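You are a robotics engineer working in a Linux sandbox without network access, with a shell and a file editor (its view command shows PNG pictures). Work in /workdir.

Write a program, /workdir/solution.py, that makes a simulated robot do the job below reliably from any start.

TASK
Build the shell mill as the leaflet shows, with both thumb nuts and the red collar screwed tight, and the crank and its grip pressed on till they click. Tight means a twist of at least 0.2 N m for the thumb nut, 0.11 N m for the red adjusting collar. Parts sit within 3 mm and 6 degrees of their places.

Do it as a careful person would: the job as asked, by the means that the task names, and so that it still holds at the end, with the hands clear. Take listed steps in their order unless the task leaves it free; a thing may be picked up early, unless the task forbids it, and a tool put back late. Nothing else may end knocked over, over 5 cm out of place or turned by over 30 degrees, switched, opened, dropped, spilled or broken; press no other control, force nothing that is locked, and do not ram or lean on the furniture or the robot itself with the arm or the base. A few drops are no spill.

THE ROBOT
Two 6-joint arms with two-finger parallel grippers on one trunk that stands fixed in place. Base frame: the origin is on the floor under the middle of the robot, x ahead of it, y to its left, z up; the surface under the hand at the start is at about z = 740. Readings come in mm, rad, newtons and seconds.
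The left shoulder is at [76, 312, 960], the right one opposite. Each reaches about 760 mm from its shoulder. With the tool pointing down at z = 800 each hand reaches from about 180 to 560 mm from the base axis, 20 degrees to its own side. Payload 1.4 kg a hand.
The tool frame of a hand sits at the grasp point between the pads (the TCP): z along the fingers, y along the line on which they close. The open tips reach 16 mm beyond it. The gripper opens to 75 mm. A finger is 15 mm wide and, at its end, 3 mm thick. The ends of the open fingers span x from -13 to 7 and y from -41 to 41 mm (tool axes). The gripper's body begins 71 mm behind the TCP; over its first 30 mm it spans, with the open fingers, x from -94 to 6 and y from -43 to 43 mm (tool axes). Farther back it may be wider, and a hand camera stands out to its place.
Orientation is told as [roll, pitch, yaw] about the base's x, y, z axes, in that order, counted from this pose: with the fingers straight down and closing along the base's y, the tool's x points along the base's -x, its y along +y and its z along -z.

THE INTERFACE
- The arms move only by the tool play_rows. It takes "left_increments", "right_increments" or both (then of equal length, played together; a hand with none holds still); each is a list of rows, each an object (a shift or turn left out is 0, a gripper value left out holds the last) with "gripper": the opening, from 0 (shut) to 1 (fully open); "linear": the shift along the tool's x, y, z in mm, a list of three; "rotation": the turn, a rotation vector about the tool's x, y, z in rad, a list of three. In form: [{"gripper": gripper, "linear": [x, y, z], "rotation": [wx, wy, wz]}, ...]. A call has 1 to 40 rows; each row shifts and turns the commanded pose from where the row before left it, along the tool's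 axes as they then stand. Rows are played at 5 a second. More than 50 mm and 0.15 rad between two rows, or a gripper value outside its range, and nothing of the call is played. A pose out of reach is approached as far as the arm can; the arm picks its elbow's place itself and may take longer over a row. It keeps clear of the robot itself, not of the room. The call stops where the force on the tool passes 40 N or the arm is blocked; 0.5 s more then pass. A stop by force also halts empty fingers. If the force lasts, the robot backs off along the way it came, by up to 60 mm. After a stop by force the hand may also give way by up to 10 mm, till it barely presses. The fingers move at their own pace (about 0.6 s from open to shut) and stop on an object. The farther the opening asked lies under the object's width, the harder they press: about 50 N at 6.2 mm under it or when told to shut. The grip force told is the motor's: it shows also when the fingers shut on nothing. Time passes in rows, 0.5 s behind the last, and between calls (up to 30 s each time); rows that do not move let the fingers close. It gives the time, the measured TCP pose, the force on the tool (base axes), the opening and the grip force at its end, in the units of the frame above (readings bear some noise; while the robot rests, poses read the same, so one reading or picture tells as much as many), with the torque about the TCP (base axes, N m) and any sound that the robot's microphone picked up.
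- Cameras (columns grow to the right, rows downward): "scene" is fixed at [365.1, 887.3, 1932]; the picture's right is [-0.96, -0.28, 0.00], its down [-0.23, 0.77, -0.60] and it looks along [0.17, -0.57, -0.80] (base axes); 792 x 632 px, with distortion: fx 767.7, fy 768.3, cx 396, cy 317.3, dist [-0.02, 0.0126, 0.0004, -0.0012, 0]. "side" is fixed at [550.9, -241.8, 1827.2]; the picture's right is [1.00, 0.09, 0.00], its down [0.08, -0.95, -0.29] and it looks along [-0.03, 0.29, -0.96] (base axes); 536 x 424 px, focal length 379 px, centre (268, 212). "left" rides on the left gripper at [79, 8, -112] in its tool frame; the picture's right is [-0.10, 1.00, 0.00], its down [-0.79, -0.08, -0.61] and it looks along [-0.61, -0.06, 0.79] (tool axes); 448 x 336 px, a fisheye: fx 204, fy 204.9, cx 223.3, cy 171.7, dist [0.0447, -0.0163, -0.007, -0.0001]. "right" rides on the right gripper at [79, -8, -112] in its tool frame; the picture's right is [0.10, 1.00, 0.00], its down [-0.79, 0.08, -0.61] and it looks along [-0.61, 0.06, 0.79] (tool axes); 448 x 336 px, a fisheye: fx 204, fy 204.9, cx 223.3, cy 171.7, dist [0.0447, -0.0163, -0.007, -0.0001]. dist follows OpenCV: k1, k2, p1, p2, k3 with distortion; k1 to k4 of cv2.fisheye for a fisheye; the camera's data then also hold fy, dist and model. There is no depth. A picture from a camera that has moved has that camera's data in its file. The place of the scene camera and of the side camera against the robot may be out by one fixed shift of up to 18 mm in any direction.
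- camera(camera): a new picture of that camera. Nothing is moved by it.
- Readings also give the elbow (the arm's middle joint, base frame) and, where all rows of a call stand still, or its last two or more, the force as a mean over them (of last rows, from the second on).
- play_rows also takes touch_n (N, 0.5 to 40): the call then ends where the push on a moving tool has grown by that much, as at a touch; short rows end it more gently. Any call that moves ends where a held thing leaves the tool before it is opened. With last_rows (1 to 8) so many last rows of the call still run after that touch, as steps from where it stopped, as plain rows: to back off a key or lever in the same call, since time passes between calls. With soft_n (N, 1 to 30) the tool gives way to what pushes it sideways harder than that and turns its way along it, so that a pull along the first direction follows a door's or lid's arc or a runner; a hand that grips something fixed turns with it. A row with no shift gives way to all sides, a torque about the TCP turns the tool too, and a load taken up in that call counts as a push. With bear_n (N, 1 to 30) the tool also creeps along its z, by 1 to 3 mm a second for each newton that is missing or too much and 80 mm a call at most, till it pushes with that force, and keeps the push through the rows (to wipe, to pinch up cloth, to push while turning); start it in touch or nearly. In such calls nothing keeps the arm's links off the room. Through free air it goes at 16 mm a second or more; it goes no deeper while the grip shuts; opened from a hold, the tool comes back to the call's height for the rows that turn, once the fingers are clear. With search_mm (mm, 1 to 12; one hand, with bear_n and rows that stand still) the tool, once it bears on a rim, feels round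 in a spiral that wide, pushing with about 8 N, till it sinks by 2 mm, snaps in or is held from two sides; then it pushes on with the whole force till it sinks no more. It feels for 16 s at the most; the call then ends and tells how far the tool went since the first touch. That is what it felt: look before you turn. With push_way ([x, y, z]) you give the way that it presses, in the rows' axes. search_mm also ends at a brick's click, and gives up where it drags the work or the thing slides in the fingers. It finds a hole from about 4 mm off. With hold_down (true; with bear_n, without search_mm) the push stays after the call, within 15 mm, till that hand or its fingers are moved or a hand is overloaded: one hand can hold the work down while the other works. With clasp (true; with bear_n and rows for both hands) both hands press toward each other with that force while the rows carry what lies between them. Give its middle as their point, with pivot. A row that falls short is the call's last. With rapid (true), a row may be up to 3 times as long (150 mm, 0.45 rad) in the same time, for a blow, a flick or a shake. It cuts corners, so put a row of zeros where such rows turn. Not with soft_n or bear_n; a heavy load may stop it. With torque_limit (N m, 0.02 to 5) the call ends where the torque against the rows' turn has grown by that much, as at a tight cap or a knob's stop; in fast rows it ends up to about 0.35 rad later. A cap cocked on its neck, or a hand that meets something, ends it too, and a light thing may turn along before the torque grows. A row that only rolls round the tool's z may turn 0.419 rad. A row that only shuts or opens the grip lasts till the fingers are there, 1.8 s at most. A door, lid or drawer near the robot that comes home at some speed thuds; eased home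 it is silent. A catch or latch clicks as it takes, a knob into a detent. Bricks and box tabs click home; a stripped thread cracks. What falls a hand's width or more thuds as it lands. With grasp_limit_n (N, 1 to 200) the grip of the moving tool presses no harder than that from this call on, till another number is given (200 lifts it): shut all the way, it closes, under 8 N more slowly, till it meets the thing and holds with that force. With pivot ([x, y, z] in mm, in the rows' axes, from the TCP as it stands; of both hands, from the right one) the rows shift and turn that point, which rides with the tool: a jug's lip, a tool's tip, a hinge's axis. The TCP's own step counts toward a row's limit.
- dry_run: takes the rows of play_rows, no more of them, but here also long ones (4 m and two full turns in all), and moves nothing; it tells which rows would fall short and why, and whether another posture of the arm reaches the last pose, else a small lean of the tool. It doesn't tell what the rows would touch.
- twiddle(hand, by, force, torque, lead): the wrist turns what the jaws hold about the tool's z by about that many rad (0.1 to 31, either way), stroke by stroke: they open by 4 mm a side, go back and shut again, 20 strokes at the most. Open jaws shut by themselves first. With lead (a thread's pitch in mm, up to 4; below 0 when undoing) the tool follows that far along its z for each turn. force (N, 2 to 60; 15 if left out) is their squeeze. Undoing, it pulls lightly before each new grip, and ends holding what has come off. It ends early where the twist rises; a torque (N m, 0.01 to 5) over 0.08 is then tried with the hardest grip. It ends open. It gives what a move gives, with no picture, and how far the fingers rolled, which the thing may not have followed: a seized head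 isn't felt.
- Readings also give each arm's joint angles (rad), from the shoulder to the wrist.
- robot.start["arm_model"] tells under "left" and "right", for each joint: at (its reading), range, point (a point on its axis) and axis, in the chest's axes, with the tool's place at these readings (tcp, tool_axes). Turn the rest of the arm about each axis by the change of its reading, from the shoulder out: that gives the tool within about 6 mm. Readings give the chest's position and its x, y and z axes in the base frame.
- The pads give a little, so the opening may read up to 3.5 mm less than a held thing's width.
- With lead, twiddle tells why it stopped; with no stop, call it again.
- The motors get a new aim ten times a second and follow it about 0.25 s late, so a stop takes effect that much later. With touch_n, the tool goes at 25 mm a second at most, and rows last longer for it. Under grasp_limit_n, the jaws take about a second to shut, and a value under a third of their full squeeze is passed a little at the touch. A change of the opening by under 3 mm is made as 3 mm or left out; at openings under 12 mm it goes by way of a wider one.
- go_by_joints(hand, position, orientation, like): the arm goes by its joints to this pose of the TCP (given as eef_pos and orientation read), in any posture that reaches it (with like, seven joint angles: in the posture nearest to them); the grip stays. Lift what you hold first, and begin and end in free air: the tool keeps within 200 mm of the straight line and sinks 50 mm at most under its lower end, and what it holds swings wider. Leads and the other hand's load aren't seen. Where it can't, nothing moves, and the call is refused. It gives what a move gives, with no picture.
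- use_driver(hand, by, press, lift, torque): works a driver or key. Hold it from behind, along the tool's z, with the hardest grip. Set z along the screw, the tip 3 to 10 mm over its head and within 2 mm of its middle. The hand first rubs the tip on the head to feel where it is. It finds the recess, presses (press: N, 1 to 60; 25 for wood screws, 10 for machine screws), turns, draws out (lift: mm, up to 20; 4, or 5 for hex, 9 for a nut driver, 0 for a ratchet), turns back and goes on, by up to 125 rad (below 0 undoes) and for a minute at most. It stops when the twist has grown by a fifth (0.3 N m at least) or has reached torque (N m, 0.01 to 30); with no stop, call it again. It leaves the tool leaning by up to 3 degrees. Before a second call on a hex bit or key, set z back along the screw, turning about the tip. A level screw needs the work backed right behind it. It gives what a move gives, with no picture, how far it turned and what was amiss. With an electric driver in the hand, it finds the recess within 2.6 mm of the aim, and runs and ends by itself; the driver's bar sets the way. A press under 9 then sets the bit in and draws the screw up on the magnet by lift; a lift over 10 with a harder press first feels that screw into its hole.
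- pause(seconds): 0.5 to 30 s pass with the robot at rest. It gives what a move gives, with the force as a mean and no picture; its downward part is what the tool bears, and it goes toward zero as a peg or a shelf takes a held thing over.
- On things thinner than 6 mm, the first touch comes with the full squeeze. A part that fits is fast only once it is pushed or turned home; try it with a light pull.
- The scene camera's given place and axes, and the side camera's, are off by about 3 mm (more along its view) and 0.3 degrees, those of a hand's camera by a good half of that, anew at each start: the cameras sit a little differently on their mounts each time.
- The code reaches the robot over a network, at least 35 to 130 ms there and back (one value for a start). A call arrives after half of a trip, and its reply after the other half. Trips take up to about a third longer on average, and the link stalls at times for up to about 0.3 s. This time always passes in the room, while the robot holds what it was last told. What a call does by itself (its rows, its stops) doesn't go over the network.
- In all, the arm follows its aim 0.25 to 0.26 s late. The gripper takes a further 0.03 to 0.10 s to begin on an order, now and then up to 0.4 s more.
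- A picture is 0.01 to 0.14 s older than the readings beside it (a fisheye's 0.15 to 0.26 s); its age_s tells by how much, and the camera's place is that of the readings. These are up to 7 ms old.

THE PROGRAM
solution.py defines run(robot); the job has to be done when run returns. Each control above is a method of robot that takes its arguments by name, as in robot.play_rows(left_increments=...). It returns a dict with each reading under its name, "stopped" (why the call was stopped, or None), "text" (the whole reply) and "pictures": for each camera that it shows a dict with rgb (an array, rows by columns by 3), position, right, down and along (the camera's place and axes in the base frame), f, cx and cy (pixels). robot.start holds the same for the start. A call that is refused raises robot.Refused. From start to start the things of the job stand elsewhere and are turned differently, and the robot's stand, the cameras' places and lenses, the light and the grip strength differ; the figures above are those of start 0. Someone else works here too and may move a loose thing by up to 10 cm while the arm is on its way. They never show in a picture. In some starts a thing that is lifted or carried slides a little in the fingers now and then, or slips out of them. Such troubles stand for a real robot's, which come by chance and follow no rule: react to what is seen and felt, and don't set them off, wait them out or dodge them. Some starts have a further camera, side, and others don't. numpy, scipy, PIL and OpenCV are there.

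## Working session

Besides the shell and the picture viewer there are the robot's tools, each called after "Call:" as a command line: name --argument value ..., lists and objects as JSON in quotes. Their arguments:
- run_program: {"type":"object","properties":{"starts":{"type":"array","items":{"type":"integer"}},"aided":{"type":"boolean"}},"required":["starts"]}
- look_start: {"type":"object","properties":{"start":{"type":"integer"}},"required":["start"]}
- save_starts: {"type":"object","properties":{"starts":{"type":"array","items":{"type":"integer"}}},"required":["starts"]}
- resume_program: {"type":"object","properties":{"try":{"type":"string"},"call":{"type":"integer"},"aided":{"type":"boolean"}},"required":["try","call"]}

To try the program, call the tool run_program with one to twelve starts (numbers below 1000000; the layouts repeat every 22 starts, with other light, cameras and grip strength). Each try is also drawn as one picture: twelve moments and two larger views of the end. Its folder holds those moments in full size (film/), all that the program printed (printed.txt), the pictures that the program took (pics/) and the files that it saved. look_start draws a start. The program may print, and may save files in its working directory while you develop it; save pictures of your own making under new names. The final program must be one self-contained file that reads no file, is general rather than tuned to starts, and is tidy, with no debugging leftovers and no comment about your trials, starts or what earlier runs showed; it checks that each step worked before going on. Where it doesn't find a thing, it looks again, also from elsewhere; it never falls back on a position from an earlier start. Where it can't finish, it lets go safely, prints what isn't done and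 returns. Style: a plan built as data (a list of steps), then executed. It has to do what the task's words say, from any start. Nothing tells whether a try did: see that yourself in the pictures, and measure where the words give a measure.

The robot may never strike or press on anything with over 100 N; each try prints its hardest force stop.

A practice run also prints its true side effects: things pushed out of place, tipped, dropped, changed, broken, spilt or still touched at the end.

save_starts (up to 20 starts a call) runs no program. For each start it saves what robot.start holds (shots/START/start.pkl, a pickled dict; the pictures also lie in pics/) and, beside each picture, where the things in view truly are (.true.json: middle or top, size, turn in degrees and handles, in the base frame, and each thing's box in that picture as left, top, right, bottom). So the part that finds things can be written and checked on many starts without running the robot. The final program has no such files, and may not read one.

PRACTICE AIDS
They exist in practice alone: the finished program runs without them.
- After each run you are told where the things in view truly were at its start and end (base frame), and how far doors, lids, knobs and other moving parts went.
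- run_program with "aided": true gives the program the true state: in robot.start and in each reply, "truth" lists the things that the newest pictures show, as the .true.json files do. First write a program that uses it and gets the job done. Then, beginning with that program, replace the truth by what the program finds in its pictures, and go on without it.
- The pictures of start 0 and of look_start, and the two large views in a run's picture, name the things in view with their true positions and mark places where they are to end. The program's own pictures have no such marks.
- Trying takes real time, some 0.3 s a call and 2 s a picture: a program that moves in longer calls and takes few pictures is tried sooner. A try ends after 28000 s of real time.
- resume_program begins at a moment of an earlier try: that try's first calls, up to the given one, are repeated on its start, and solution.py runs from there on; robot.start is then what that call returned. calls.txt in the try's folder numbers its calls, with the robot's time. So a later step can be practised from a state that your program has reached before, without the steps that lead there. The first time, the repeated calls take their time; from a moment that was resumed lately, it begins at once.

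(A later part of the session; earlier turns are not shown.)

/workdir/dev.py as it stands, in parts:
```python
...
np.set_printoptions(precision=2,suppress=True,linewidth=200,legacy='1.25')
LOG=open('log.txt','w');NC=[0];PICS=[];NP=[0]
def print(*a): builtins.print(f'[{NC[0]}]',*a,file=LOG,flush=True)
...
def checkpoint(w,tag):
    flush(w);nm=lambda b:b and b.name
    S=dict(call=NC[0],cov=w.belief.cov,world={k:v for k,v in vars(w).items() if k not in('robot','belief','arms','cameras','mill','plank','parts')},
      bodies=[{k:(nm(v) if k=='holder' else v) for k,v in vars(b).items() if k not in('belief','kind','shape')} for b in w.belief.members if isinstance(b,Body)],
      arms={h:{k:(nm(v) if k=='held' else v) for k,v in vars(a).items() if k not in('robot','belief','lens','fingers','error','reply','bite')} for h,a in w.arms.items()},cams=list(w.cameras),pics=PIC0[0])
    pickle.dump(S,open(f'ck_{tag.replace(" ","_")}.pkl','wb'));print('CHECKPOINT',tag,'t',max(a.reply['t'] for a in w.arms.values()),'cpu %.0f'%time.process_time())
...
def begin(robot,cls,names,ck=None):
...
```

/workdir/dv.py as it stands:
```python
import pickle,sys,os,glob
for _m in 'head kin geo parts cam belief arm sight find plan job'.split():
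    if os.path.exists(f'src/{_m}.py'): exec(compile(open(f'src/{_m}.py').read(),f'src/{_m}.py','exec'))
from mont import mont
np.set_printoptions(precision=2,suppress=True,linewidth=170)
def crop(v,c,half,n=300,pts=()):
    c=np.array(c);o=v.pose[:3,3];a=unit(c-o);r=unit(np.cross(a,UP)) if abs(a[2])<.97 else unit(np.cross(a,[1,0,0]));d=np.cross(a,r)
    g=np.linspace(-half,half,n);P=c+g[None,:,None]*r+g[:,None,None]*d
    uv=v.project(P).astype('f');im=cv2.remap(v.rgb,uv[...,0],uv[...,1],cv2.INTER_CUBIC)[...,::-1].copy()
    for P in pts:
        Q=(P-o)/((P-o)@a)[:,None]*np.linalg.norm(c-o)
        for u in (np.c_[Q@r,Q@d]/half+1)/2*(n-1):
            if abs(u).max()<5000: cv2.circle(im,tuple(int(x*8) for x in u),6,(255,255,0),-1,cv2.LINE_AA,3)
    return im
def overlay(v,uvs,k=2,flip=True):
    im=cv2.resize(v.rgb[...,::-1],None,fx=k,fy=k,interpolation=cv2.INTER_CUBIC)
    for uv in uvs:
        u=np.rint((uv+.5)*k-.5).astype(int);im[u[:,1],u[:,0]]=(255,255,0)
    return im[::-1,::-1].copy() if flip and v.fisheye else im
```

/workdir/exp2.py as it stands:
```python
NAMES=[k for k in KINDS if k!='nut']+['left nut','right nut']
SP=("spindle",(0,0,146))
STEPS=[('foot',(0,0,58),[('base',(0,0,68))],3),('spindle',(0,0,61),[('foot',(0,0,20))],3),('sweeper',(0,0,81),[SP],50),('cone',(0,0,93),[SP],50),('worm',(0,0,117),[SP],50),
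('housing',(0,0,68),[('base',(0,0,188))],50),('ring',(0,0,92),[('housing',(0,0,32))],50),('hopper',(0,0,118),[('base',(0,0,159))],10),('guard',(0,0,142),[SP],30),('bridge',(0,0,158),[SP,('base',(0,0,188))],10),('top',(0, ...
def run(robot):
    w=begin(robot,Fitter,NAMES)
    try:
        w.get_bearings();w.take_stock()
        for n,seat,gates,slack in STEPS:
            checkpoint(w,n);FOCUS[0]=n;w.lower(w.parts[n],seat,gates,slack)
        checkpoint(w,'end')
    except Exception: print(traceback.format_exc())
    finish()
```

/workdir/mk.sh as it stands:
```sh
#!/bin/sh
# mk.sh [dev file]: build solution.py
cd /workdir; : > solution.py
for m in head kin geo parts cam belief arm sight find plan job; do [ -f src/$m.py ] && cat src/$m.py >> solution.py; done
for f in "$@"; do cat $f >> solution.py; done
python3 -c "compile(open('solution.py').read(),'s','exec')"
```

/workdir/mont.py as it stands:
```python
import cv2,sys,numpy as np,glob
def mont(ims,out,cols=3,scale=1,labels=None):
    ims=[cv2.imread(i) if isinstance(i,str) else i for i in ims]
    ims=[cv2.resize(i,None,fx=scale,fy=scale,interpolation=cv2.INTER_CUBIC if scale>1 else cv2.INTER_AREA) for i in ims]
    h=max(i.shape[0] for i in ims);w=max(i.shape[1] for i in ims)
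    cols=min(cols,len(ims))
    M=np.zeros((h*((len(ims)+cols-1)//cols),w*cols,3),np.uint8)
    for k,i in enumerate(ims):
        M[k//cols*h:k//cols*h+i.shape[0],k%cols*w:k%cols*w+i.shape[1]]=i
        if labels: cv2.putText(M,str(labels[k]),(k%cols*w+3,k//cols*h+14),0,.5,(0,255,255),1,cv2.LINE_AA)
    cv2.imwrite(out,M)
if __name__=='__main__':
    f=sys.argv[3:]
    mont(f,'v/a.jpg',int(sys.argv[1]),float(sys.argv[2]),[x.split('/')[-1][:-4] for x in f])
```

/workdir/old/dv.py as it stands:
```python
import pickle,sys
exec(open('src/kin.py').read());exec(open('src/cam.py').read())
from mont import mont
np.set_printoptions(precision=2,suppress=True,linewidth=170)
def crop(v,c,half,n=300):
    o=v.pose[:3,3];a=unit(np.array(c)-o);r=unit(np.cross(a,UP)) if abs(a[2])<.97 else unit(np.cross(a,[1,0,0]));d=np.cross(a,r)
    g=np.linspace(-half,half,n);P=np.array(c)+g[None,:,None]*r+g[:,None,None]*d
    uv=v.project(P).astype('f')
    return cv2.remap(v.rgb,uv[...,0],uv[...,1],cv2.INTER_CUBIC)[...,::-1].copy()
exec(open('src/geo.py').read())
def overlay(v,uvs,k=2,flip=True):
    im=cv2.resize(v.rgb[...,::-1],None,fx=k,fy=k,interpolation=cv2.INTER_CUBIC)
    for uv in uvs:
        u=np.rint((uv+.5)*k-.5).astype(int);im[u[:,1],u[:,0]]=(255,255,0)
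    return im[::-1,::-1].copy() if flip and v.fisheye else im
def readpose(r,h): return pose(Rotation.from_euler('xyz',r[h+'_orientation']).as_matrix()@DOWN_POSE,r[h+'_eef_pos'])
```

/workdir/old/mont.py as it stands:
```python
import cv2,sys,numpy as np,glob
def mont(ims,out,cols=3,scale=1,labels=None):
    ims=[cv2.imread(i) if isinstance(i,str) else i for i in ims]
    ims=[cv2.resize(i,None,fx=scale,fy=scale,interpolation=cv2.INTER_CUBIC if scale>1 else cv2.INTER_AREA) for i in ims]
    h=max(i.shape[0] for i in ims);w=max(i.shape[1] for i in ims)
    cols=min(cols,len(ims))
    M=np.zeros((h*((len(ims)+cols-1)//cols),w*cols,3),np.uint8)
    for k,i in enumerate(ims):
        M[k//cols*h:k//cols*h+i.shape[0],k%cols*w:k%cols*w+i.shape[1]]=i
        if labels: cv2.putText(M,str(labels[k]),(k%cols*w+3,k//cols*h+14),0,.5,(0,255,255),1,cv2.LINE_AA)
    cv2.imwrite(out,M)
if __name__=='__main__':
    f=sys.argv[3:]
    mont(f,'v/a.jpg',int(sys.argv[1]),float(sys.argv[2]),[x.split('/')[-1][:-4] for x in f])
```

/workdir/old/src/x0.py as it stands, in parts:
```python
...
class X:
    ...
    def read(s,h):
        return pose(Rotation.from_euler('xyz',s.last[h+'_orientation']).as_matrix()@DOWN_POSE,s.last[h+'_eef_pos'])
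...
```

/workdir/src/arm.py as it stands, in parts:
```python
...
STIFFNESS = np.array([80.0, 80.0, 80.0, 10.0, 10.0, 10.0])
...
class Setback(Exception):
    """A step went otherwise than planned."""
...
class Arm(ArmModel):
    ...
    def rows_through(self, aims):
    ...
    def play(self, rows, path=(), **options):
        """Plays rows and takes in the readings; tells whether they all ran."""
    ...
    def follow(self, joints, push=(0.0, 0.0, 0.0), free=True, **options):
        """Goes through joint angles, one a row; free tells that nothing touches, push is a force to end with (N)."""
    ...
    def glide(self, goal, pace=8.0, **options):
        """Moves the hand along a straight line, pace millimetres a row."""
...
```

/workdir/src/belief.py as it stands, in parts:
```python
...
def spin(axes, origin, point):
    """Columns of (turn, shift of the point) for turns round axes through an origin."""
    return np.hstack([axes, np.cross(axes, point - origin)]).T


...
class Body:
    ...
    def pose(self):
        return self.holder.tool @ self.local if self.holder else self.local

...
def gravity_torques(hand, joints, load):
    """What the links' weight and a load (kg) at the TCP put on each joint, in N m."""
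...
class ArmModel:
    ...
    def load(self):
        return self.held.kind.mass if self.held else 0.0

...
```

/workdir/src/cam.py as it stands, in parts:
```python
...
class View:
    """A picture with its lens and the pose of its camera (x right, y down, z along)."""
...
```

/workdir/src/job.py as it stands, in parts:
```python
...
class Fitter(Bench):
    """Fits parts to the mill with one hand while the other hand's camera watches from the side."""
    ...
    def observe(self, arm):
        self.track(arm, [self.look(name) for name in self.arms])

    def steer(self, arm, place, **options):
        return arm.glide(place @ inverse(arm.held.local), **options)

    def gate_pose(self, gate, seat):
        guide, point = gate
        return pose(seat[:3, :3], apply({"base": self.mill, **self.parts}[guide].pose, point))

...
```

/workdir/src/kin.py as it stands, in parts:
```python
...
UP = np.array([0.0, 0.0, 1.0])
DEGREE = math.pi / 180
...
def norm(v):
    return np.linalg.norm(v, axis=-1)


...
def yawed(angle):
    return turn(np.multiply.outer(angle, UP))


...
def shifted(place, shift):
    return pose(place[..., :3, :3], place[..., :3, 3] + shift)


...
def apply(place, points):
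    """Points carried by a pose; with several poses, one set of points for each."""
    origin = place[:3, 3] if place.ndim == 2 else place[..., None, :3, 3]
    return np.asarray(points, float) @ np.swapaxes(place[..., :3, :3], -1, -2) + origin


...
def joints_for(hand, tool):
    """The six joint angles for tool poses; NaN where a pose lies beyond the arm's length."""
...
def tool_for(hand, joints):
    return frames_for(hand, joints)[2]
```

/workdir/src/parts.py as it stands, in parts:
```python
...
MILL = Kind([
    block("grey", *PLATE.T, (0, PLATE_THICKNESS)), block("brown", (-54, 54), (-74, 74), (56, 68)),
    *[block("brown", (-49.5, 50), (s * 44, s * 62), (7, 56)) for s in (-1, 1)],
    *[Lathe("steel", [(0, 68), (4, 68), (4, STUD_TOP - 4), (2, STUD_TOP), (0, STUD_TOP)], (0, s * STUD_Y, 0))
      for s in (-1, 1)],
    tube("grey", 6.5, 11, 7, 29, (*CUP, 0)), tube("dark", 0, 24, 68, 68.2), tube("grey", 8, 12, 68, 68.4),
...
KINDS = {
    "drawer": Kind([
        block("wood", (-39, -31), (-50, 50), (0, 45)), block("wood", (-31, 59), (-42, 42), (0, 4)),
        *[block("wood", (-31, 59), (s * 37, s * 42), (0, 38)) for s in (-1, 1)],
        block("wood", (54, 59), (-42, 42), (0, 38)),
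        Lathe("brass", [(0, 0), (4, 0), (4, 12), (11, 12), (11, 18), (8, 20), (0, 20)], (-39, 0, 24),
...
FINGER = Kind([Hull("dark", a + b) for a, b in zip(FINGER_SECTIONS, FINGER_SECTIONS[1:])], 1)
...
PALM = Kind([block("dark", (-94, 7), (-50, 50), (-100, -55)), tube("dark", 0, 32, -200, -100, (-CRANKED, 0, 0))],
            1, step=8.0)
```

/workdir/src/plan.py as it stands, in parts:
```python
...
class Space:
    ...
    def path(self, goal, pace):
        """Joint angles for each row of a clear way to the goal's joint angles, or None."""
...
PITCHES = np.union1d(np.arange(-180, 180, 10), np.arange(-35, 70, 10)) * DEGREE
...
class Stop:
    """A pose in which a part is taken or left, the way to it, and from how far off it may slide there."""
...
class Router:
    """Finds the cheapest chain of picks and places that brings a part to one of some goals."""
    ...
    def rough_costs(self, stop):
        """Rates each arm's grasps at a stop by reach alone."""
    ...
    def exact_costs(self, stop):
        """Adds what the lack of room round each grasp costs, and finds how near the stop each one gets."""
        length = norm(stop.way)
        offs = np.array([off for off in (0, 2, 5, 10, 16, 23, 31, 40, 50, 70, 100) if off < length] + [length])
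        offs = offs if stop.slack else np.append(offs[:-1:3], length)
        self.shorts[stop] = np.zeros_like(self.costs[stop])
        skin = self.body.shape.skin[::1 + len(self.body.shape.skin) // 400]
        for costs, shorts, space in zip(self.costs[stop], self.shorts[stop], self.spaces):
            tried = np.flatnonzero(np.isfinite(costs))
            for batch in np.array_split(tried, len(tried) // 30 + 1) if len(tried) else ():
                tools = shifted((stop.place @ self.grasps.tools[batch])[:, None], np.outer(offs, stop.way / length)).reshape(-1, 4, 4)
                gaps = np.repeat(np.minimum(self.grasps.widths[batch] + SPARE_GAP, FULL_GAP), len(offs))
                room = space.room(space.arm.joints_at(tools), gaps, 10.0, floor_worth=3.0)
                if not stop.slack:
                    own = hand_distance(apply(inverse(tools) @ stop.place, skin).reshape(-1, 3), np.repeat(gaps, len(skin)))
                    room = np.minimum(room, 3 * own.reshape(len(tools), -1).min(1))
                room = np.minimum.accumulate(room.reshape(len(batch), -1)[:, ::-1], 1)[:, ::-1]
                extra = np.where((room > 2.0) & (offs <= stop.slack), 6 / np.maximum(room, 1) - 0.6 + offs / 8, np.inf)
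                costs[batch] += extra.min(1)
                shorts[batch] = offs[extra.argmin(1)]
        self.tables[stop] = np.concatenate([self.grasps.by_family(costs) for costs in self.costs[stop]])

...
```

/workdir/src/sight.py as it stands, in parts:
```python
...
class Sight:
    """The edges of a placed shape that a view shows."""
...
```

```bash
cd /workdir; cat $(ls -d runs/*|tail -1)/log.txt
```

```text
[45] found drawer:0.51 foot:0.73 sweeper:0.50 cone:0.65 worm:0.63 housing:0.76 ring:0.53 hopper:0.67 guard:0.72 bridge:0.64 top:0.62 collar:0.80 crank:0.64 grip:0.53 left nut:0.82 right nut:0.69
[45] CHECKPOINT foot t 56.8 cpu 17
[47]   confirm foot 0.67
[47] Traceback (most recent call last):
  File "solution.py", line 1970, in run
    checkpoint(w,n);FOCUS[0]=n;w.lower(w.parts[n],seat,gates,slack)
                               ~~~~~~~^^^^^^^^^^^^^^^^^^^^^^^^^^^^^
  File "solution.py", line 1879, in lower
    move = self.fetch(body, [Stop(seat, way, slack)])
  File "solution.py", line 1827, in fetch
    move = Router(self, body).first_move(Stop(body.pose, UP * 35), goals, lambda: self.halts(body, rests))
  File "solution.py", line 1937, in fm
    t=time.process_time();m=_fm(s,*a,**k);print('  move',m.arm.name,m.bite.point,'from',apply(inverse(s.world.mill.pose),s.body.middle).round(),hp(s.body.pose@m.grasp),'to',(inverse(s.world.mill.pose)@m.place)[:3,3].round(),hp(m.place@m.grasp),'short',m.short,'cpu %.1f'%(time.process_time()-t));return m
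                            ~~~^^^^^^^^^^
  File "solution.py", line 1611, in first_move
    raise Setback(f"no grasp brings the {self.body.name} to its place")
<run_path>.Setback: no grasp brings the foot to its place
```

```bash
cd /workdir && cat > off.py <<'E'
from dv import *
import builtins
_d=open('dev.py').read().replace("LOG=open('log.txt','w')","LOG=sys.stdout")
exec(compile(_d,'dev.py','exec'))
class Fake:
    Refused=Exception
    start=pickle.load(open('shots/0/start.pkl','rb'))
def rundir(r): return sorted(glob.glob(f'runs/{r}*'))[-1]
def world(r,tag,cls=None):
    S=pickle.load(open(f'{rundir(r)}/ck_{tag}.pkl','rb'));names=[b['name'] for b in S['bodies']];names=names[names.index('board')+1:]
    return begin(Fake(),cls or Fitter,names,f'{rundir(r)}/ck_{tag}.pkl')
E
cat > t3.py <<'E'
from off import *
w=world('014','foot');b=w.parts['foot'];R=Router(w,b);G=R.grasps
print(len(G.tools),G.family.max(),np.isfinite(G.costs).sum())
for st in Stop(b.pose,UP*35),Stop(w.mill.pose@pose(position=(0,0,58)),UP*26,3):
    R.rough_costs(st);print(np.isfinite(R.costs[st]).sum(1));t=time.time();R.exact_costs(st);print(np.isfinite(R.costs[st]).sum(1),time.time()-t)
    for c in R.costs[st]: print({round(p/DEGREE):round(x,1) for p,x in zip(PITCHES,c.reshape(len(PITCHES),-1).min(1)) if x<99})
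E
python3 t3.py
```

```text
[45] 1692 46 1692
[45] [450 472]
[45] [367 353] 0.2956197261810303
[45] {-40: 0.4, -35: 0.3, -30: 0.3, -25: 0.2, -20: 0.2, -15: 0.2, -10: 0.1, -5: 0.1, 0: 0.0, 5: 0.0, 10: 0.0, 15: 0.0, 20: 0.0, 25: 0.0, 30: 0.0, 35: 0.0, 40: 0.0, 45: 0.0, 50: 0.0, 55: 0.0}
[45] {-40: 0.3, -35: 0.2, -30: 0.2, -25: 0.1, -20: 0.1, -15: 0.1, -10: 0.0, -5: 0.0, 0: 0.0, 5: 0.0, 10: 0.0, 15: 0.0, 20: 0.0, 25: 0.0, 30: 0.0, 35: 0.0, 40: 0.0, 45: 0.0, 50: 0.0, 55: 0.0}
[45] [143 115]
[45] [0 0] 0.49504733085632324
[45] {}
[45] {}
```

```bash
cd /workdir && sed -i "s/68))\],3)/68))],6)/; s/20))\],5)/20))],6)/; s/begin(robot,Fitter,NAMES)/begin(robot,Fitter,NAMES,CK)/; s/^        w.get_bearings();w.take_stock()/        if not CK: w.get_bearings();w.take_stock()/; s/^            checkpoint(w,n);FOCUS/            if w.parts[n].fitted: continue\n&/" exp2.py && sed -i 's/(0, 2, 5, 10, 16, 23/(0, 3, 6, 10, 16, 23/' src/plan.py && cat > go.sh <<'E'
#!/bin/sh
# go.sh exp.py [run tag]: dev build, optionally resuming from a checkpoint
cd /workdir
if [ -n "$2" ]; then d=$(ls -d runs/$2*|tail -1); echo "CK='/workdir/$d/ck_$3.pkl'" > /tmp/ck.py; python3 -c "import pickle;print('$d call',pickle.load(open('$d/ck_$3.pkl','rb'))['call'])"; else echo "CK=None" > /tmp/ck.py; fi
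./mk.sh dev.py /tmp/ck.py $1
E
chmod +x go.sh; ./go.sh exp2.py 014 foot; tail -4 runs/014_start0/calls.txt | cut -c1-150; cat > lg.sh <<'E'
cd /workdir; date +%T; cat $(ls -d runs/$1*|tail -1)/log.txt
E
chmod +x lg.sh
```

```text
runs/014_start0 call 45
44 56.8 s play_rows
45 57.1 s camera
46 73.3 s play_rows
47 73.7 s camera
```

Call:
resume_program --try "014_start0" --call 45 --aided true

```text
start 0: the program ran to its end; ended at 113 s after 66 calls; force stops 0; side effects: smill bush is still touched; picture: runs/015_start0/film.png
truly, at the start (base frame, mm): meal drawer middle [550.0, -130.0, 771.0], turned -90.0 degrees; brass foot bush middle [332.0, -1.0, 759.0], turned -8.0 degrees; mill spindle middle [580.0, 195.0, 822.0], turned -90.0 degrees; orange sweeper middle [342.0, -148.0, 755.0], turned 129.0 degrees; cone burr middle [452.0, 273.0, 761.0], turned 81.0 degrees; feed worm middle [347.0, -246.0, 761.0], turned 78.0 degrees; burr housing middle [590.0, 310.0, 765.0], turned -90.0 degrees; ring burr middle [415.0, -260.0, 762.0], turned -90.0 degrees; green hopper middle [549.0, -320.0, 769.0], turned -5.0 degrees; finger guard middle [465.0, 354.0, 756.0], turned 121.0 degrees; mill bridge middle [619.0, 468.0, 759.0], turned -82.0 degrees; white top bush middle [543.0, 197.0, 760.0], turned 46.0 degrees; burr brush middle [540.0, 420.0, 794.0], turned -90.0 degrees; thumb nut middle [386.0, 66.0, 756.0], turned 133.0 degrees; thumb nut middle [351.0, 212.0, 756.0], turned 139.0 degrees; red adjusting collar middle [363.0, 410.0, 760.0], turned -59.0 degrees
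truly, at the end (base frame, mm): meal drawer middle [550.0, -130.0, 771.0], turned -90.0 degrees; brass foot bush middle [557.0, 49.0, 826.0], turned 33.0 degrees; mill spindle middle [580.0, 195.0, 822.0], turned -90.0 degrees; orange sweeper middle [342.0, -148.0, 755.0], turned 129.0 degrees; cone burr middle [452.0, 273.0, 761.0], turned 81.0 degrees; feed worm middle [347.0, -246.0, 761.0], turned 78.0 degrees; burr housing middle [590.0, 310.0, 765.0], turned -90.0 degrees; ring burr middle [415.0, -260.0, 762.0], turned -90.0 degrees; green hopper middle [549.0, -320.0, 769.0], turned -5.0 degrees; finger guard middle [465.0, 354.0, 756.0], turned 121.0 degrees; mill bridge middle [619.0, 468.0, 759.0], turned -82.0 degrees; white top bush middle [543.0, 197.0, 760.0], turned 46.0 degrees; burr brush middle [540.0, 420.0, 794.0], turned -90.0 degrees; thumb nut middle [386.0, 66.0, 756.0], turned 133.0 degrees; thumb nut middle [351.0, 212.0, 756.0], turned 139.0 degrees; red adjusting collar middle [363.0, 410.0, 760.0], turned -59.0 degrees
```

```bash
/workdir/lg.sh
```

```text
01:20:11
[45] CHECKPOINT foot t 57.1 cpu 1
[47]   confirm foot 0.72
[47]   route foot cost 7.0 n 1 checked 2
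[47]   move left (0, 0, 16.3) from [-223.  -51.    9.] h-41 p56 to [ 0.  0. 58.] h0 p55 short 6.0 cpu 0.9
[53]   grasp miss [-0.93  1.29 -2.06]
[54]   grasp miss [ 0.76 -1.48  0.83]
[55]   grasp miss [ 0.8  -0.4  -0.48]
[56]   gap 20.3 22 49.3
[58]   track [0.42] slid 1.2 0.3
[62]   track [0.6 0.5] slid 0.6 0.8
[65]   track [0.53 0.55] slid 0.3 0.6
[65]   gate miss [ 3.38 -1.72 11.95] [-0.31  0.19 -0.04]
[68]   track [0.43 0.36] slid 0.3 0.6
[68]   gate miss [1.15 0.11 3.94] [-0.14  0.03 -0.68]
[71]   track [0.4  0.22] slid 0.1 0.3
[71]   track [0.39 0.08] slid 0.9 1.1
[71]   gate miss [-0.43  1.22 -0.8 ] [ 1.03  1.44 -0.39]
[74]   track [0.45 0.33] slid 0.3 0.6
[74]   gate miss [0.95 0.05 0.41] [ 0.17 -0.4  -0.21]
[75]   entered [ 2.35 -0.58  0.  ]
[78]   track [0.54 0.68] slid 0.4 0.1
[78]   gate miss [ 0.5  -0.45  7.13] [ 0.09 -0.18 -0.13]
[81]   track [0.47 0.49] slid 0.1 0.1
[81]   gate miss [ 1.2  -1.63  4.53] [-0.15 -0.25 -0.16]
[84]   track [0.47 0.42] slid 0.3 0.1
[84]   gate miss [-0.57 -0.19  2.06] [ 0.17  0.1  -0.16]
[85]   entered [ 1.42 -0.24 -0.66]
[88]   track [0.51 0.61] slid 0.0 0.2
[88]   gate miss [ 0.28 -0.65  8.44] [-0.39 -0.48 -0.1 ]
[91]   track [0.38 0.36] slid 0.3 0.1
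[91]   gate miss [-0.58  1.09  1.32] [0.36 0.48 0.08]
[94]   track [0.5  0.46] slid 0.3 0.1
[94]   gate miss [ 1.38 -1.92  3.44] [-0.41 -0.04 -0.32]
[97]   track [0.46 0.44] slid 0.3 0.1
[97]   gate miss [ 0.66 -0.54  2.28] [-0.18 -0.03 -0.2 ]
[98]   entered [ 1.38 -0.2  -0.32]
[101]   track [0.54 0.56] slid 0.3 0.2
[101]   gate miss [ 0.98 -1.35  8.01] [-0.12 -0.41 -0.16]
[104]   track [0.45 0.28] slid 0.3 0.2
[104]   gate miss [-1.39 -0.17  0.59] [ 0.18  0.68 -0.13]
[107]   track [0.44 0.44] slid 0.1 0.1
[107]   gate miss [ 1.45 -0.74  3.41] [ 0.09 -0.13 -0.19]
[110]   track [0.43 0.43] slid 0.1 0.0
[110]   gate miss [ 1.18 -0.93  3.29] [-0.2  -0.18 -0.04]
[111]   entered [ 2.01 -0.16 -0.18]
[111] Traceback (most recent call last):
  File "solution.py", line 1972, in run
    checkpoint(w,n);FOCUS[0]=n;w.lower(w.parts[n],seat,gates,slack)
                               ~~~~~~~^^^^^^^^^^^^^^^^^^^^^^^^^^^^^
  File "solution.py", line 1885, in lower
    self.pass_gate(arm, gate, seat, min(8.0, self.gate_pose(gate, seat)[2, 3] - seat[2, 3]))
    ~~~~~~~~~~~~~~^^^^^^^^^^^^^^^^^^^^^^^^^^^^^^^^^^^^^^^^^^^^^^^^^^^^^^^^^^^^^^^^^^^^^^^^^^
  File "solution.py", line 1874, in pass_gate
    raise Setback(f"the {body.name} doesn't go on")
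<run_path>.Setback: the foot doesn't go on
```

```bash
cd /workdir && ls runs/015_start0/pics | head -8; cat > sh.py <<'E'
# sh.py run calls(a-b,c) [half] [n] [overlay] [focus]
from dv import *
import json
def rundir(r): return sorted(glob.glob(f'runs/{r}*'))[-1]
def views(r):
    d=rundir(r);R=pickle.load(open(d+'/rec.pkl','rb'));F=[f for f in sorted(glob.glob(d+'/pics/*.png'),key=lambda f:int(os.path.basename(f).split('_')[0])) if not os.path.basename(f).startswith('000')]
    return list(zip(R,F[len(F)-len(R):]))
def getv(rec,f):
    J=json.load(open(f[:-3]+'json'));J['rgb']=cv2.imread(f)[...,::-1];v=View(rec['name'],J);v.pose=rec['pose']
    v.hands=[x for t,g in rec['tools'].values() for x in[(PALM.shape,t)]+[(FINGER.shape,t@pose(np.diag([1,s,1]),[0,s*g/2,0])) for s in(-1,1)]];return v
def shape(n): return MILL.shape if n=='base' else KINDS[n.split()[-1]].shape
if __name__=='__main__':
    a=sys.argv[1:]+[None]*5;half=float(a[2] or 35);n=int(a[3] or 220);ov=int(a[4] or 1);ims=[];lb=[]
    rg=[[int(x) for x in p.split('-')] for p in a[1].split(',')]
    for rec,f in views(a[0]):
        if not any(r[0]<=rec['call']<=r[-1] for r in rg): continue
        v=getv(rec,f);T=rec['things'];fo=a[5] or rec['focus']
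        if half==0: ims.append(v.rgb[::-1,::-1,::-1].copy());lb.append(f"{rec['call']}{rec['name'][0]}");continue
        c=apply(T[fo],shape(fo).middle) if fo in T else apply(T['base'],eval(fo))
        for o in ([0,1] if ov==2 else [ov]):
            pts=[Sight(v,shape(k),p,v.hands+[(shape(j),q) for j,q in T.items() if j!=k]).points for k,p in T.items() if norm(apply(p,shape(k).middle)-c)<150] if o else []
            ims.append(crop(v,c,half,n,pts));lb.append(f"{rec['call']}{rec['name'][0]}")
    if os.path.exists('v/a.jpg'): os.remove('v/a.jpg')
    mont(ims,'v/a.jpg',1800//ims[0].shape[1],1,lb)
E
python3 sh.py 015 52,58,77-78,70-71 28 300 2
```

```text
055_left.json
055_left.png
058_left.json
058_left.png
061_left.json
061_left.png
064_left.json
064_left.png
```

View /workdir/v/a.jpg

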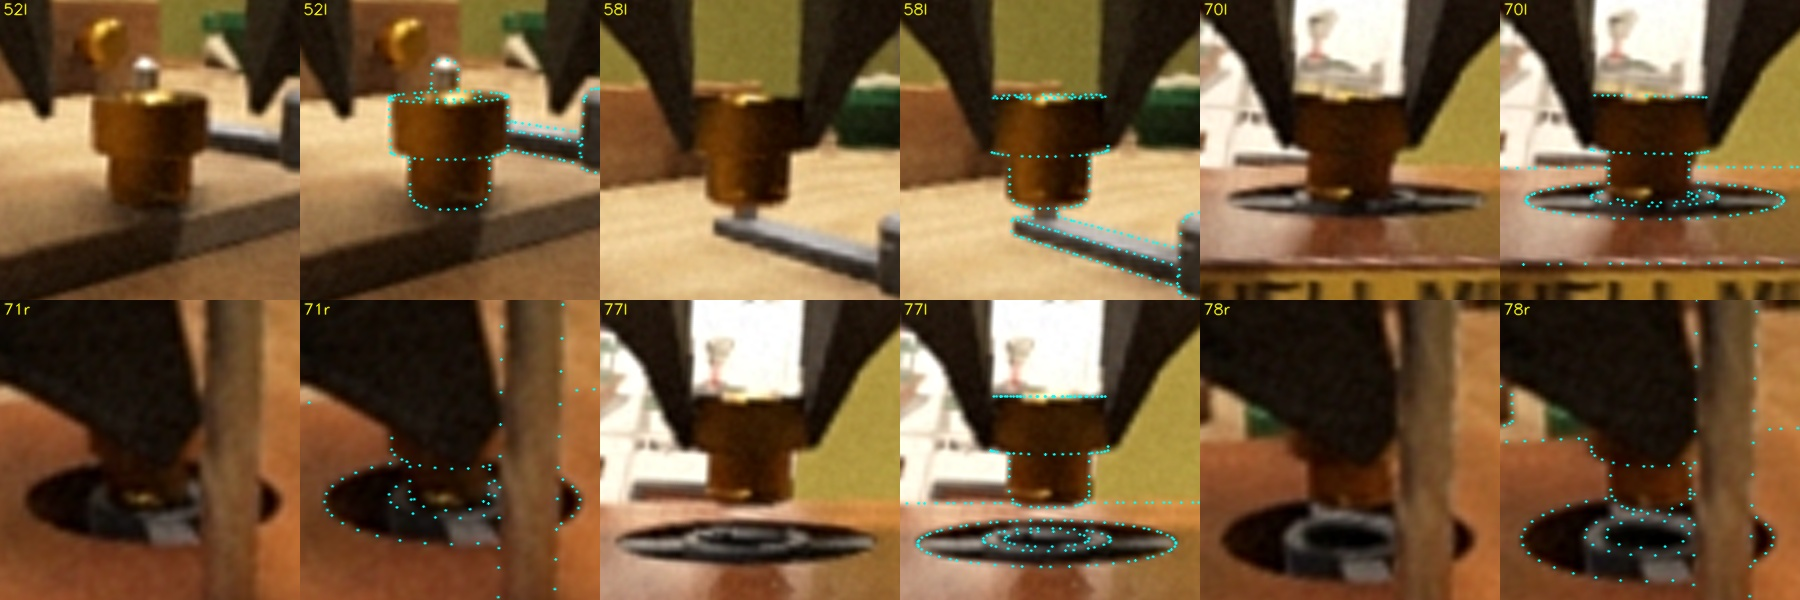

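```bash
cd /workdir && cat > exp3.py <<'E'
def pg(self,arm,gate,seat,depth):
    body=arm.held;checkpoint(self,'hover')
    J=spin(arm.axes,arm.points,body.pose[:3,3])[3:];C=J/STIFFNESS@J.T/1000;print(C,np.linalg.inv(C),arm.drag,arm.bias*1000)
    for k in range(2): self.steer(arm,shifted(self.gate_pose(gate,seat),UP*(8-2*k)));self.observe(arm)
    G=self.gate_pose(gate,seat);m=lambda:(body.pose[:3,3]-G[:3,3]).round(1)
    for r in(0,1.5,3):
      for a in range(4):
        T=shifted(G,yawed(a*math.pi/2)[:,0]*r);o=[]
        for h in(18,10,4): self.steer(arm,shifted(T,UP*h),pace=4)
        o.append(m());self.steer(arm,shifted(T,-UP*2),pace=3,free=False);o.append(m())
        for P in(2,4):
            arm.follow(np.array([arm.joints]*3),push=np.array([0,0,-P]),free=False);o.append(m())
        print((T-G)[:2,3],*o)
        self.steer(arm,shifted(body.pose,UP*12),free=False)
    print(arm.drag,arm.bias*1000)
    raise Setback('end')
Fitter.pass_gate=pg
E
./go.sh "exp2.py exp3.py" 014 foot
```

```text
runs/014_start0 call 45
```

Call:
resume_program --try "014_start0" --call 45

```text
start 0: the program ran to its end; ended at 184 s after 108 calls; force stops 0; side effects: smill bush is still touched; picture: runs/016_start0/film.png
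truly, at the start (base frame, mm): meal drawer middle [550.0, -130.0, 771.0], turned -90.0 degrees; brass foot bush middle [332.0, -1.0, 759.0], turned -8.0 degrees; mill spindle middle [580.0, 195.0, 822.0], turned -90.0 degrees; orange sweeper middle [342.0, -148.0, 755.0], turned 129.0 degrees; cone burr middle [452.0, 273.0, 761.0], turned 81.0 degrees; feed worm middle [347.0, -246.0, 761.0], turned 78.0 degrees; burr housing middle [590.0, 310.0, 765.0], turned -90.0 degrees; ring burr middle [415.0, -260.0, 762.0], turned -90.0 degrees; green hopper middle [549.0, -320.0, 769.0], turned -5.0 degrees; finger guard middle [465.0, 354.0, 756.0], turned 121.0 degrees; mill bridge middle [619.0, 468.0, 759.0], turned -82.0 degrees; white top bush middle [543.0, 197.0, 760.0], turned 46.0 degrees; burr brush middle [540.0, 420.0, 794.0], turned -90.0 degrees; thumb nut middle [386.0, 66.0, 756.0], turned 133.0 degrees; thumb nut middle [351.0, 212.0, 756.0], turned 139.0 degrees; red adjusting collar middle [363.0, 410.0, 760.0], turned -59.0 degrees
truly, at the end (base frame, mm): meal drawer middle [550.0, -130.0, 771.0], turned -90.0 degrees; brass foot bush middle [553.0, 48.0, 834.0], turned -62.0 degrees; mill spindle middle [580.0, 195.0, 822.0], turned -90.0 degrees; orange sweeper middle [342.0, -148.0, 755.0], turned 129.0 degrees; cone burr middle [452.0, 273.0, 761.0], turned 81.0 degrees; feed worm middle [347.0, -246.0, 761.0], turned 78.0 degrees; burr housing middle [590.0, 310.0, 765.0], turned -90.0 degrees; ring burr middle [415.0, -260.0, 762.0], turned -90.0 degrees; green hopper middle [549.0, -320.0, 769.0], turned -5.0 degrees; finger guard middle [465.0, 354.0, 756.0], turned 121.0 degrees; mill bridge middle [619.0, 468.0, 759.0], turned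 -82.0 degrees; white top bush middle [543.0, 197.0, 760.0], turned 46.0 degrees; burr brush middle [540.0, 420.0, 794.0], turned -90.0 degrees; thumb nut middle [386.0, 66.0, 756.0], turned 133.0 degrees; thumb nut middle [351.0, 212.0, 756.0], turned 139.0 degrees; red adjusting collar middle [363.0, 410.0, 760.0], turned -59.0 degrees
```

```bash
/workdir/lg.sh | grep -v '^  [ F]'
```

```text
01:24:08
[45] CHECKPOINT foot t 57.1 cpu 1
[47]   confirm foot 0.64
[47]   route foot cost 7.0 n 1 checked 2
[47]   move right (0, 0, 16.3) from [-223.  -51.    9.] h49 p55 to [ 0.  0. 58.] h0 p55 short 6.0 cpu 1.1
[54]   grasp miss [-0.8  -1.19 -0.01]
[55]   grasp miss [-0.79 -1.56 -2.18]
[56]   grasp miss [-0.31 -0.51 -0.27]
[57]   gap 20.3 22 50.3
[59]   track [0.45] slid 1.2 0.9
[63]   track [0.51 0.65] slid 1.3 0.7
[63] CHECKPOINT hover t 84.3 cpu 3
[63] [[ 4.91 -0.56  4.1 ]
 [-0.56  8.58  2.67]
 [ 4.1   2.67  8.14]] [[ 0.42  0.1  -0.25]
 [ 0.1   0.16 -0.1 ]
 [-0.25 -0.1   0.28]] [1.31 0.93 0.57 0.67 0.65 0.81] [-1.12 -3.74 -1.14 -0.29 -1.9  -3.03]
[66]   track [0.4  0.53] slid 0.2 0.7
[69]   track [0.5  0.54] slid 0.1 0.3
[75] [0. 0.] [0.5 0.6 6. ] [-0.4 -0.7 -2.1] [-1.1 -0.8 -2.9] [-1.5 -0.1 -5. ]
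[82] [0. 0.] [-1.5 -1.2  1.3] [-0.3  0.1 -2.1] [-1.1  0.4 -3. ] [-2.4  0.8 -5.3]
[89] [0. 0.] [ 0.  -0.7  1.3] [-0.7 -0.4 -1.8] [-1.4  0.1 -2.4] [-2.2  0.7 -3.7]
[96] [0. 0.] [1.  0.7 3.6] [ 0.2 -0.1 -1.4] [-1.5  0.3 -2.8] [-2.   0.1 -5.3]
[103] [1.5 0. ] [ 1.2 -0.   5.3] [ 1.3 -0.3 -0.3] [-0.2 -0.5 -1.8] [-1.5 -0.3 -3.6]
[110] [0.  1.5] [-1.6 -0.3 -0.3] [-1.1  0.1 -3.4] [-1.6  0.1 -3.9] [-2.   0.5 -4.7]
[117] [-1.5  0. ] [-1.5 -0.6  4.1] [-1.2 -0.3 -1.5] [-1.4 -0.  -2. ] [-1.8  0.6 -3.4]
[124] [ 0.  -1.5] [-0.5 -1.8  2.9] [-0.1 -2.  -0.9] [-0.5 -1.4 -0.8] [-1.5 -0.8 -2.7]
[131] [3. 0.] [ 1.8 -1.2  0.2] [4.8 1.5 2.5] [ 2.3 -0.5 -0. ] [ 0.9 -1.1 -0.8]
[138] [0. 3.] [-0.5  3.5  2.9] [0.  2.8 0. ] [-0.2  3.2  0.4] [-0.6  3.4 -0.6]
[145] [-3.  0.] [-3.9 -1.1  4.7] [-2.6  0.1 -0.5] [-2.9  0.6 -0.3] [-2.7  0.3 -1.4]
[152] [ 0. -3.] [-1.  -3.8  2.8] [ 0.6 -2.4  0.6] [-0.3 -3.   0.2] [-1.8 -1.4 -1.9]
[153] [1.34 1.03 1.1  0.7  1.   1.02] [-0.34 -3.87  0.03 -1.75  0.42 -3.11]
[153] Traceback (most recent call last):
<run_path>.Setback: end
```

```bash
cd /workdir && cat > exp3.py <<'E'
def run(robot):
    w=begin(robot,Fitter,NAMES,CK);arm=w.arms['right'];arm.glide(shifted(arm.tool,UP*40));q0=arm.motors.copy();D={}
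    def raw(Q): arm.play(arm.rows_through(tool_for('right',np.array(Q))));return arm.motors-Q[-1]
    sc=np.array([1,1,1,2,2,2])*.0015
    ks=list(range(1,14))+list(range(12,-14,-1))+list(range(-12,1))
    D['steps']=[(k,raw([q0+k*sc])) for k in ks]
    T0=tool_for('right',q0)
    def Q(hs): return joints_for('right',shifted(T0,np.outer(hs,UP)))
    for name,hs in dict(a=np.linspace(25,0,6)[1:],b=np.linspace(25,0,14)[1:],c=np.linspace(25,0,3)[1:],d=[15,8,4,2,1,0]).items():
        o=[]
        for i in range(8): raw(Q([12,25]));o.append(raw(Q(hs)))
        D[name]=o
    for name,amp in dict(e=[1.3,-1.3,1.2,-1.1,1,-.9,.8,-.7,.6,-.5,.4,0],f=np.repeat([1.3,-1.15,1,-.85,.7,-.55,.4,0],2)).items():
        o=[]
        for i in range(8): raw(Q([15*(-1)**i]));o.append(raw(q0+np.outer(amp,[.005,.016,.010,.012,.012,.008])))
        D[name]=o
    pickle.dump((q0,D),open('d.pkl','wb'))
    for k,e in D.pop('steps'): print(k,((e+k*sc)*1000).round(1))
    for n,o in D.items():
        P=tool_for('right',q0+np.array(o))[:,:3,3]-T0[:3,3];print(n,np.mean(o,0)*1000,np.std(o,0)*1000,P.std(0))
        if n in'ef': print((np.array(o)*1000).round(1))
    print(gravity_torques('right',q0,0),(Q([0])-Q([25]))*1000)
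E
./go.sh "exp2.py exp3.py" 016 hover
```

```text
runs/016_start0 call 63
```

Call:
resume_program --try "016_start0" --call 63

```text
start 0: the program ran to its end; ended at 284 s after 149 calls; force stops 0; side effects: smill bush is still touched; picture: runs/017_start0/film.png
truly, at the start (base frame, mm): meal drawer middle [550.0, -130.0, 771.0], turned -90.0 degrees; brass foot bush middle [332.0, -1.0, 759.0], turned -8.0 degrees; mill spindle middle [580.0, 195.0, 822.0], turned -90.0 degrees; orange sweeper middle [342.0, -148.0, 755.0], turned 129.0 degrees; cone burr middle [452.0, 273.0, 761.0], turned 81.0 degrees; feed worm middle [347.0, -246.0, 761.0], turned 78.0 degrees; burr housing middle [590.0, 310.0, 765.0], turned -90.0 degrees; ring burr middle [415.0, -260.0, 762.0], turned -90.0 degrees; green hopper middle [549.0, -320.0, 769.0], turned -5.0 degrees; finger guard middle [465.0, 354.0, 756.0], turned 121.0 degrees; mill bridge middle [619.0, 468.0, 759.0], turned -82.0 degrees; white top bush middle [543.0, 197.0, 760.0], turned 46.0 degrees; burr brush middle [540.0, 420.0, 794.0], turned -90.0 degrees; thumb nut middle [386.0, 66.0, 756.0], turned 133.0 degrees; thumb nut middle [351.0, 212.0, 756.0], turned 139.0 degrees; red adjusting collar middle [363.0, 410.0, 760.0], turned -59.0 degrees
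truly, at the end (base frame, mm): meal drawer middle [550.0, -130.0, 771.0], turned -90.0 degrees; brass foot bush middle [555.0, 46.0, 875.0], turned -66.0 degrees; mill spindle middle [580.0, 195.0, 822.0], turned -90.0 degrees; orange sweeper middle [342.0, -148.0, 755.0], turned 129.0 degrees; cone burr middle [452.0, 273.0, 761.0], turned 81.0 degrees; feed worm middle [347.0, -246.0, 761.0], turned 78.0 degrees; burr housing middle [590.0, 310.0, 765.0], turned -90.0 degrees; ring burr middle [415.0, -260.0, 762.0], turned -90.0 degrees; green hopper middle [549.0, -320.0, 769.0], turned -5.0 degrees; finger guard middle [465.0, 354.0, 756.0], turned 121.0 degrees; mill bridge middle [619.0, 468.0, 759.0], turned -82.0 degrees; white top bush middle [543.0, 197.0, 760.0], turned 46.0 degrees; burr brush middle [540.0, 420.0, 794.0], turned -90.0 degrees; thumb nut middle [386.0, 66.0, 756.0], turned 133.0 degrees; thumb nut middle [351.0, 212.0, 756.0], turned 139.0 degrees; red adjusting collar middle [363.0, 410.0, 760.0], turned -59.0 degrees
```

```bash
/workdir/lg.sh | sed 's/^\[[0-9]*\] //; s/  */ /g'
```

```text
01:28:09
1 [ 1.3 1.5 0.7 1.7 -2.2 4.8]
2 [ 0.4 4.5 8. 14.5 -2.5 5.8]
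3 [ 3.6 2. 12.9 10.7 -0.4 5.1]
4 [ 2.4 1.4 13.3 10.3 -1.3 4. ]
5 [ 4.9 4.9 6.3 30.6 2.7 14.9]
6 [ 5.6 3.3 9.4 26.7 1.3 13.3]
7 [ 7.6 5.3 11.8 26. 14.5 15.3]
8 [ 7.2 4.2 14. 24. 13.4 17.9]
9 [ 7.9 4.7 14.3 24.8 15.6 19.3]
10 [ 8.9 3.5 17.1 33.5 15.9 20.9]
11 [ 9.2 4.9 15.8 36.5 16.3 21.8]
12 [12.3 6.3 19. 35.1 28.7 30.6]
13 [12.8 6. 19.2 39.8 27. 33.6]
12 [13. 7.3 18.7 40. 28.3 33.2]
11 [12.2 8.6 17.3 39.4 27.4 33.5]
10 [12. 7.6 20. 35.4 28.3 32. ]
9 [11.9 7.6 16.2 36.5 28.5 33.1]
8 [10.9 7. 18.4 26.1 26.3 26.1]
7 [10. 7.1 16.7 28.1 27.1 27. ]
6 [ 8.3 5.6 19. 21.1 22.4 26.1]
5 [ 8.9 5.7 21.1 18.2 21.4 25. ]
4 [ 8.9 6.4 14.8 20.7 16.9 20.3]
3 [ 6.3 7.3 11.7 12.8 15.1 17.8]
2 [ 5.7 6.2 13.1 11.2 13.2 15.6]
1 [ 6.2 5.5 8. 8.6 13.6 11.8]
0 [ 5.1 6.7 3.5 10. 10.8 11.1]
-1 [ 3.1 6.3 -6.4 8.9 3.1 8.2]
-2 [ 0.4 5.9 -4.7 5.7 0.2 6.2]
-3 [-0.4 6.6 -3.6 -4. -5.4 2. ]
-4 [-1.8 5.2 -1.4 -5.5 -6.5 0.8]
-5 [ -4.2 6.1 -2.9 -4.8 -11. -4. ]
-6 [ -4. 5.8 -6.9 -4.1 -10. -3.5]
-7 [ -4.9 4.2 -5.5 -13.3 -11.9 -11.3]
-8 [ -6.9 5.6 -8.1 -9.8 -12.6 -10.9]
-9 [ -8.7 3.4 -6.6 -19.7 -20.1 -14. ]
-10 [ -9.5 4.1 -10.2 -15.7 -19.3 -20. ]
-11 [-10.7 2.2 -9.8 -25.5 -24.3 -24.9]
-12 [-12.4 3.4 -12. -23.1 -24.2 -24.9]
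-13 [-13.6 3.4 -12.8 -26.4 -29. -28.5]
-12 [-13.7 3.1 -11.6 -33.4 -29.6 -29.6]
-11 [-13.8 3.6 -16.3 -18.8 -29. -29. ]
-10 [-13.2 2.9 -14.2 -22.9 -28.7 -29.3]
-9 [-13. 4. -17.6 -17.3 -27.7 -27.2]
-8 [-11.8 3.1 -14.4 -20.4 -28.8 -26. ]
-7 [ -8.4 4. -10.4 -19.7 -26.7 -24.6]
-6 [-10.1 3.2 -4.6 -16.1 -28.4 -21.2]
-5 [ -9.7 2.3 -4.9 -14.9 -28.3 -20. ]
-4 [ -7.1 3.6 -6.7 0.3 -18.3 -14.8]
-3 [ -7.3 3.6 -7.4 0.8 -18.6 -13.9]
-2 [ -6.6 4.4 -5. 0. -16.8 -12.1]
-1 [ -6.5 2.9 -3.4 4.4 -18.7 -13.1]
0 [-5.9 4.3 -2.2 8.8 -9.9 -5. ]
a [ -3.55 2.94 -18.19 26.79 -9.04 -3.08] [1.35 0.8 3.88 2.52 0.99 0.97] [0.56 0.73 1.26]
b [ -1.62 2.62 -17.99 28.64 -6.86 -0.95] [0.74 0.83 2.04 1.99 1.07 0.96] [0.46 0.28 0.71]
c [ -1.5 0.98 -15.51 23.01 -6.72 -0.85] [0.83 1.01 3.12 2.81 1.07 0.6 ] [0.35 0.6 1.04]
d [ -0.96 0.18 -16.64 26.89 -6.51 -0.67] [0.75 0.96 3.49 2.05 1.27 0.52] [0.55 0.4 0.86]
e [-2.47 7.84 2.43 9.19 -3.4 2.03] [1.6 2.35 4.94 3.73 1.62 1.46] [1.13 0.83 2.24]
[[-1.6 6.9 -5.4 13.8 -0.7 2.6]
 [-1.1 6.7 7.4 6.5 -3.6 2.2]
 [-3.7 10.4 1.2 6. -1.5 2.9]
 [ 0.8 6.4 7.1 10.4 -2.9 4.2]
 [-3.5 4.1 -0.4 6.1 -4.6 1.5]
 [-3.3 8.8 10.1 8.2 -4.8 0.5]
 [-3.3 7.4 1.2 6.2 -5.9 -0.7]
 [-4.2 12.1 -1.8 16.4 -3.2 3. ]]
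f [-0.27 9.3 0.57 12.21 -2.1 4.12] [0.55 1.13 4.75 4.62 1.5 0.9 ] [0.53 0.42 1.26]
[[-0.5 9.2 2.3 10.1 -2. 5.3]
 [ 0. 10.6 -2. 14.3 -4.2 2.7]
 [ 0.1 10.3 1.7 6.7 -0.1 3.8]
 [-0. 10.9 -8.4 21.7 -2.5 3.3]
 [-0.4 9.1 6.9 6.1 -1.3 3.5]
 [-0.9 8.7 5.4 12.9 -4.6 4.5]
 [ 0.7 8. 2.7 11.7 -0.8 5.4]
 [-1.1 7.7 -4. 14.1 -1.3 4.3]]
[ 0. 12.03 6.05 1.13 -0.25 0. ] [[ 0. 23.34 60.12 -83.46 0. 0. ]]
```

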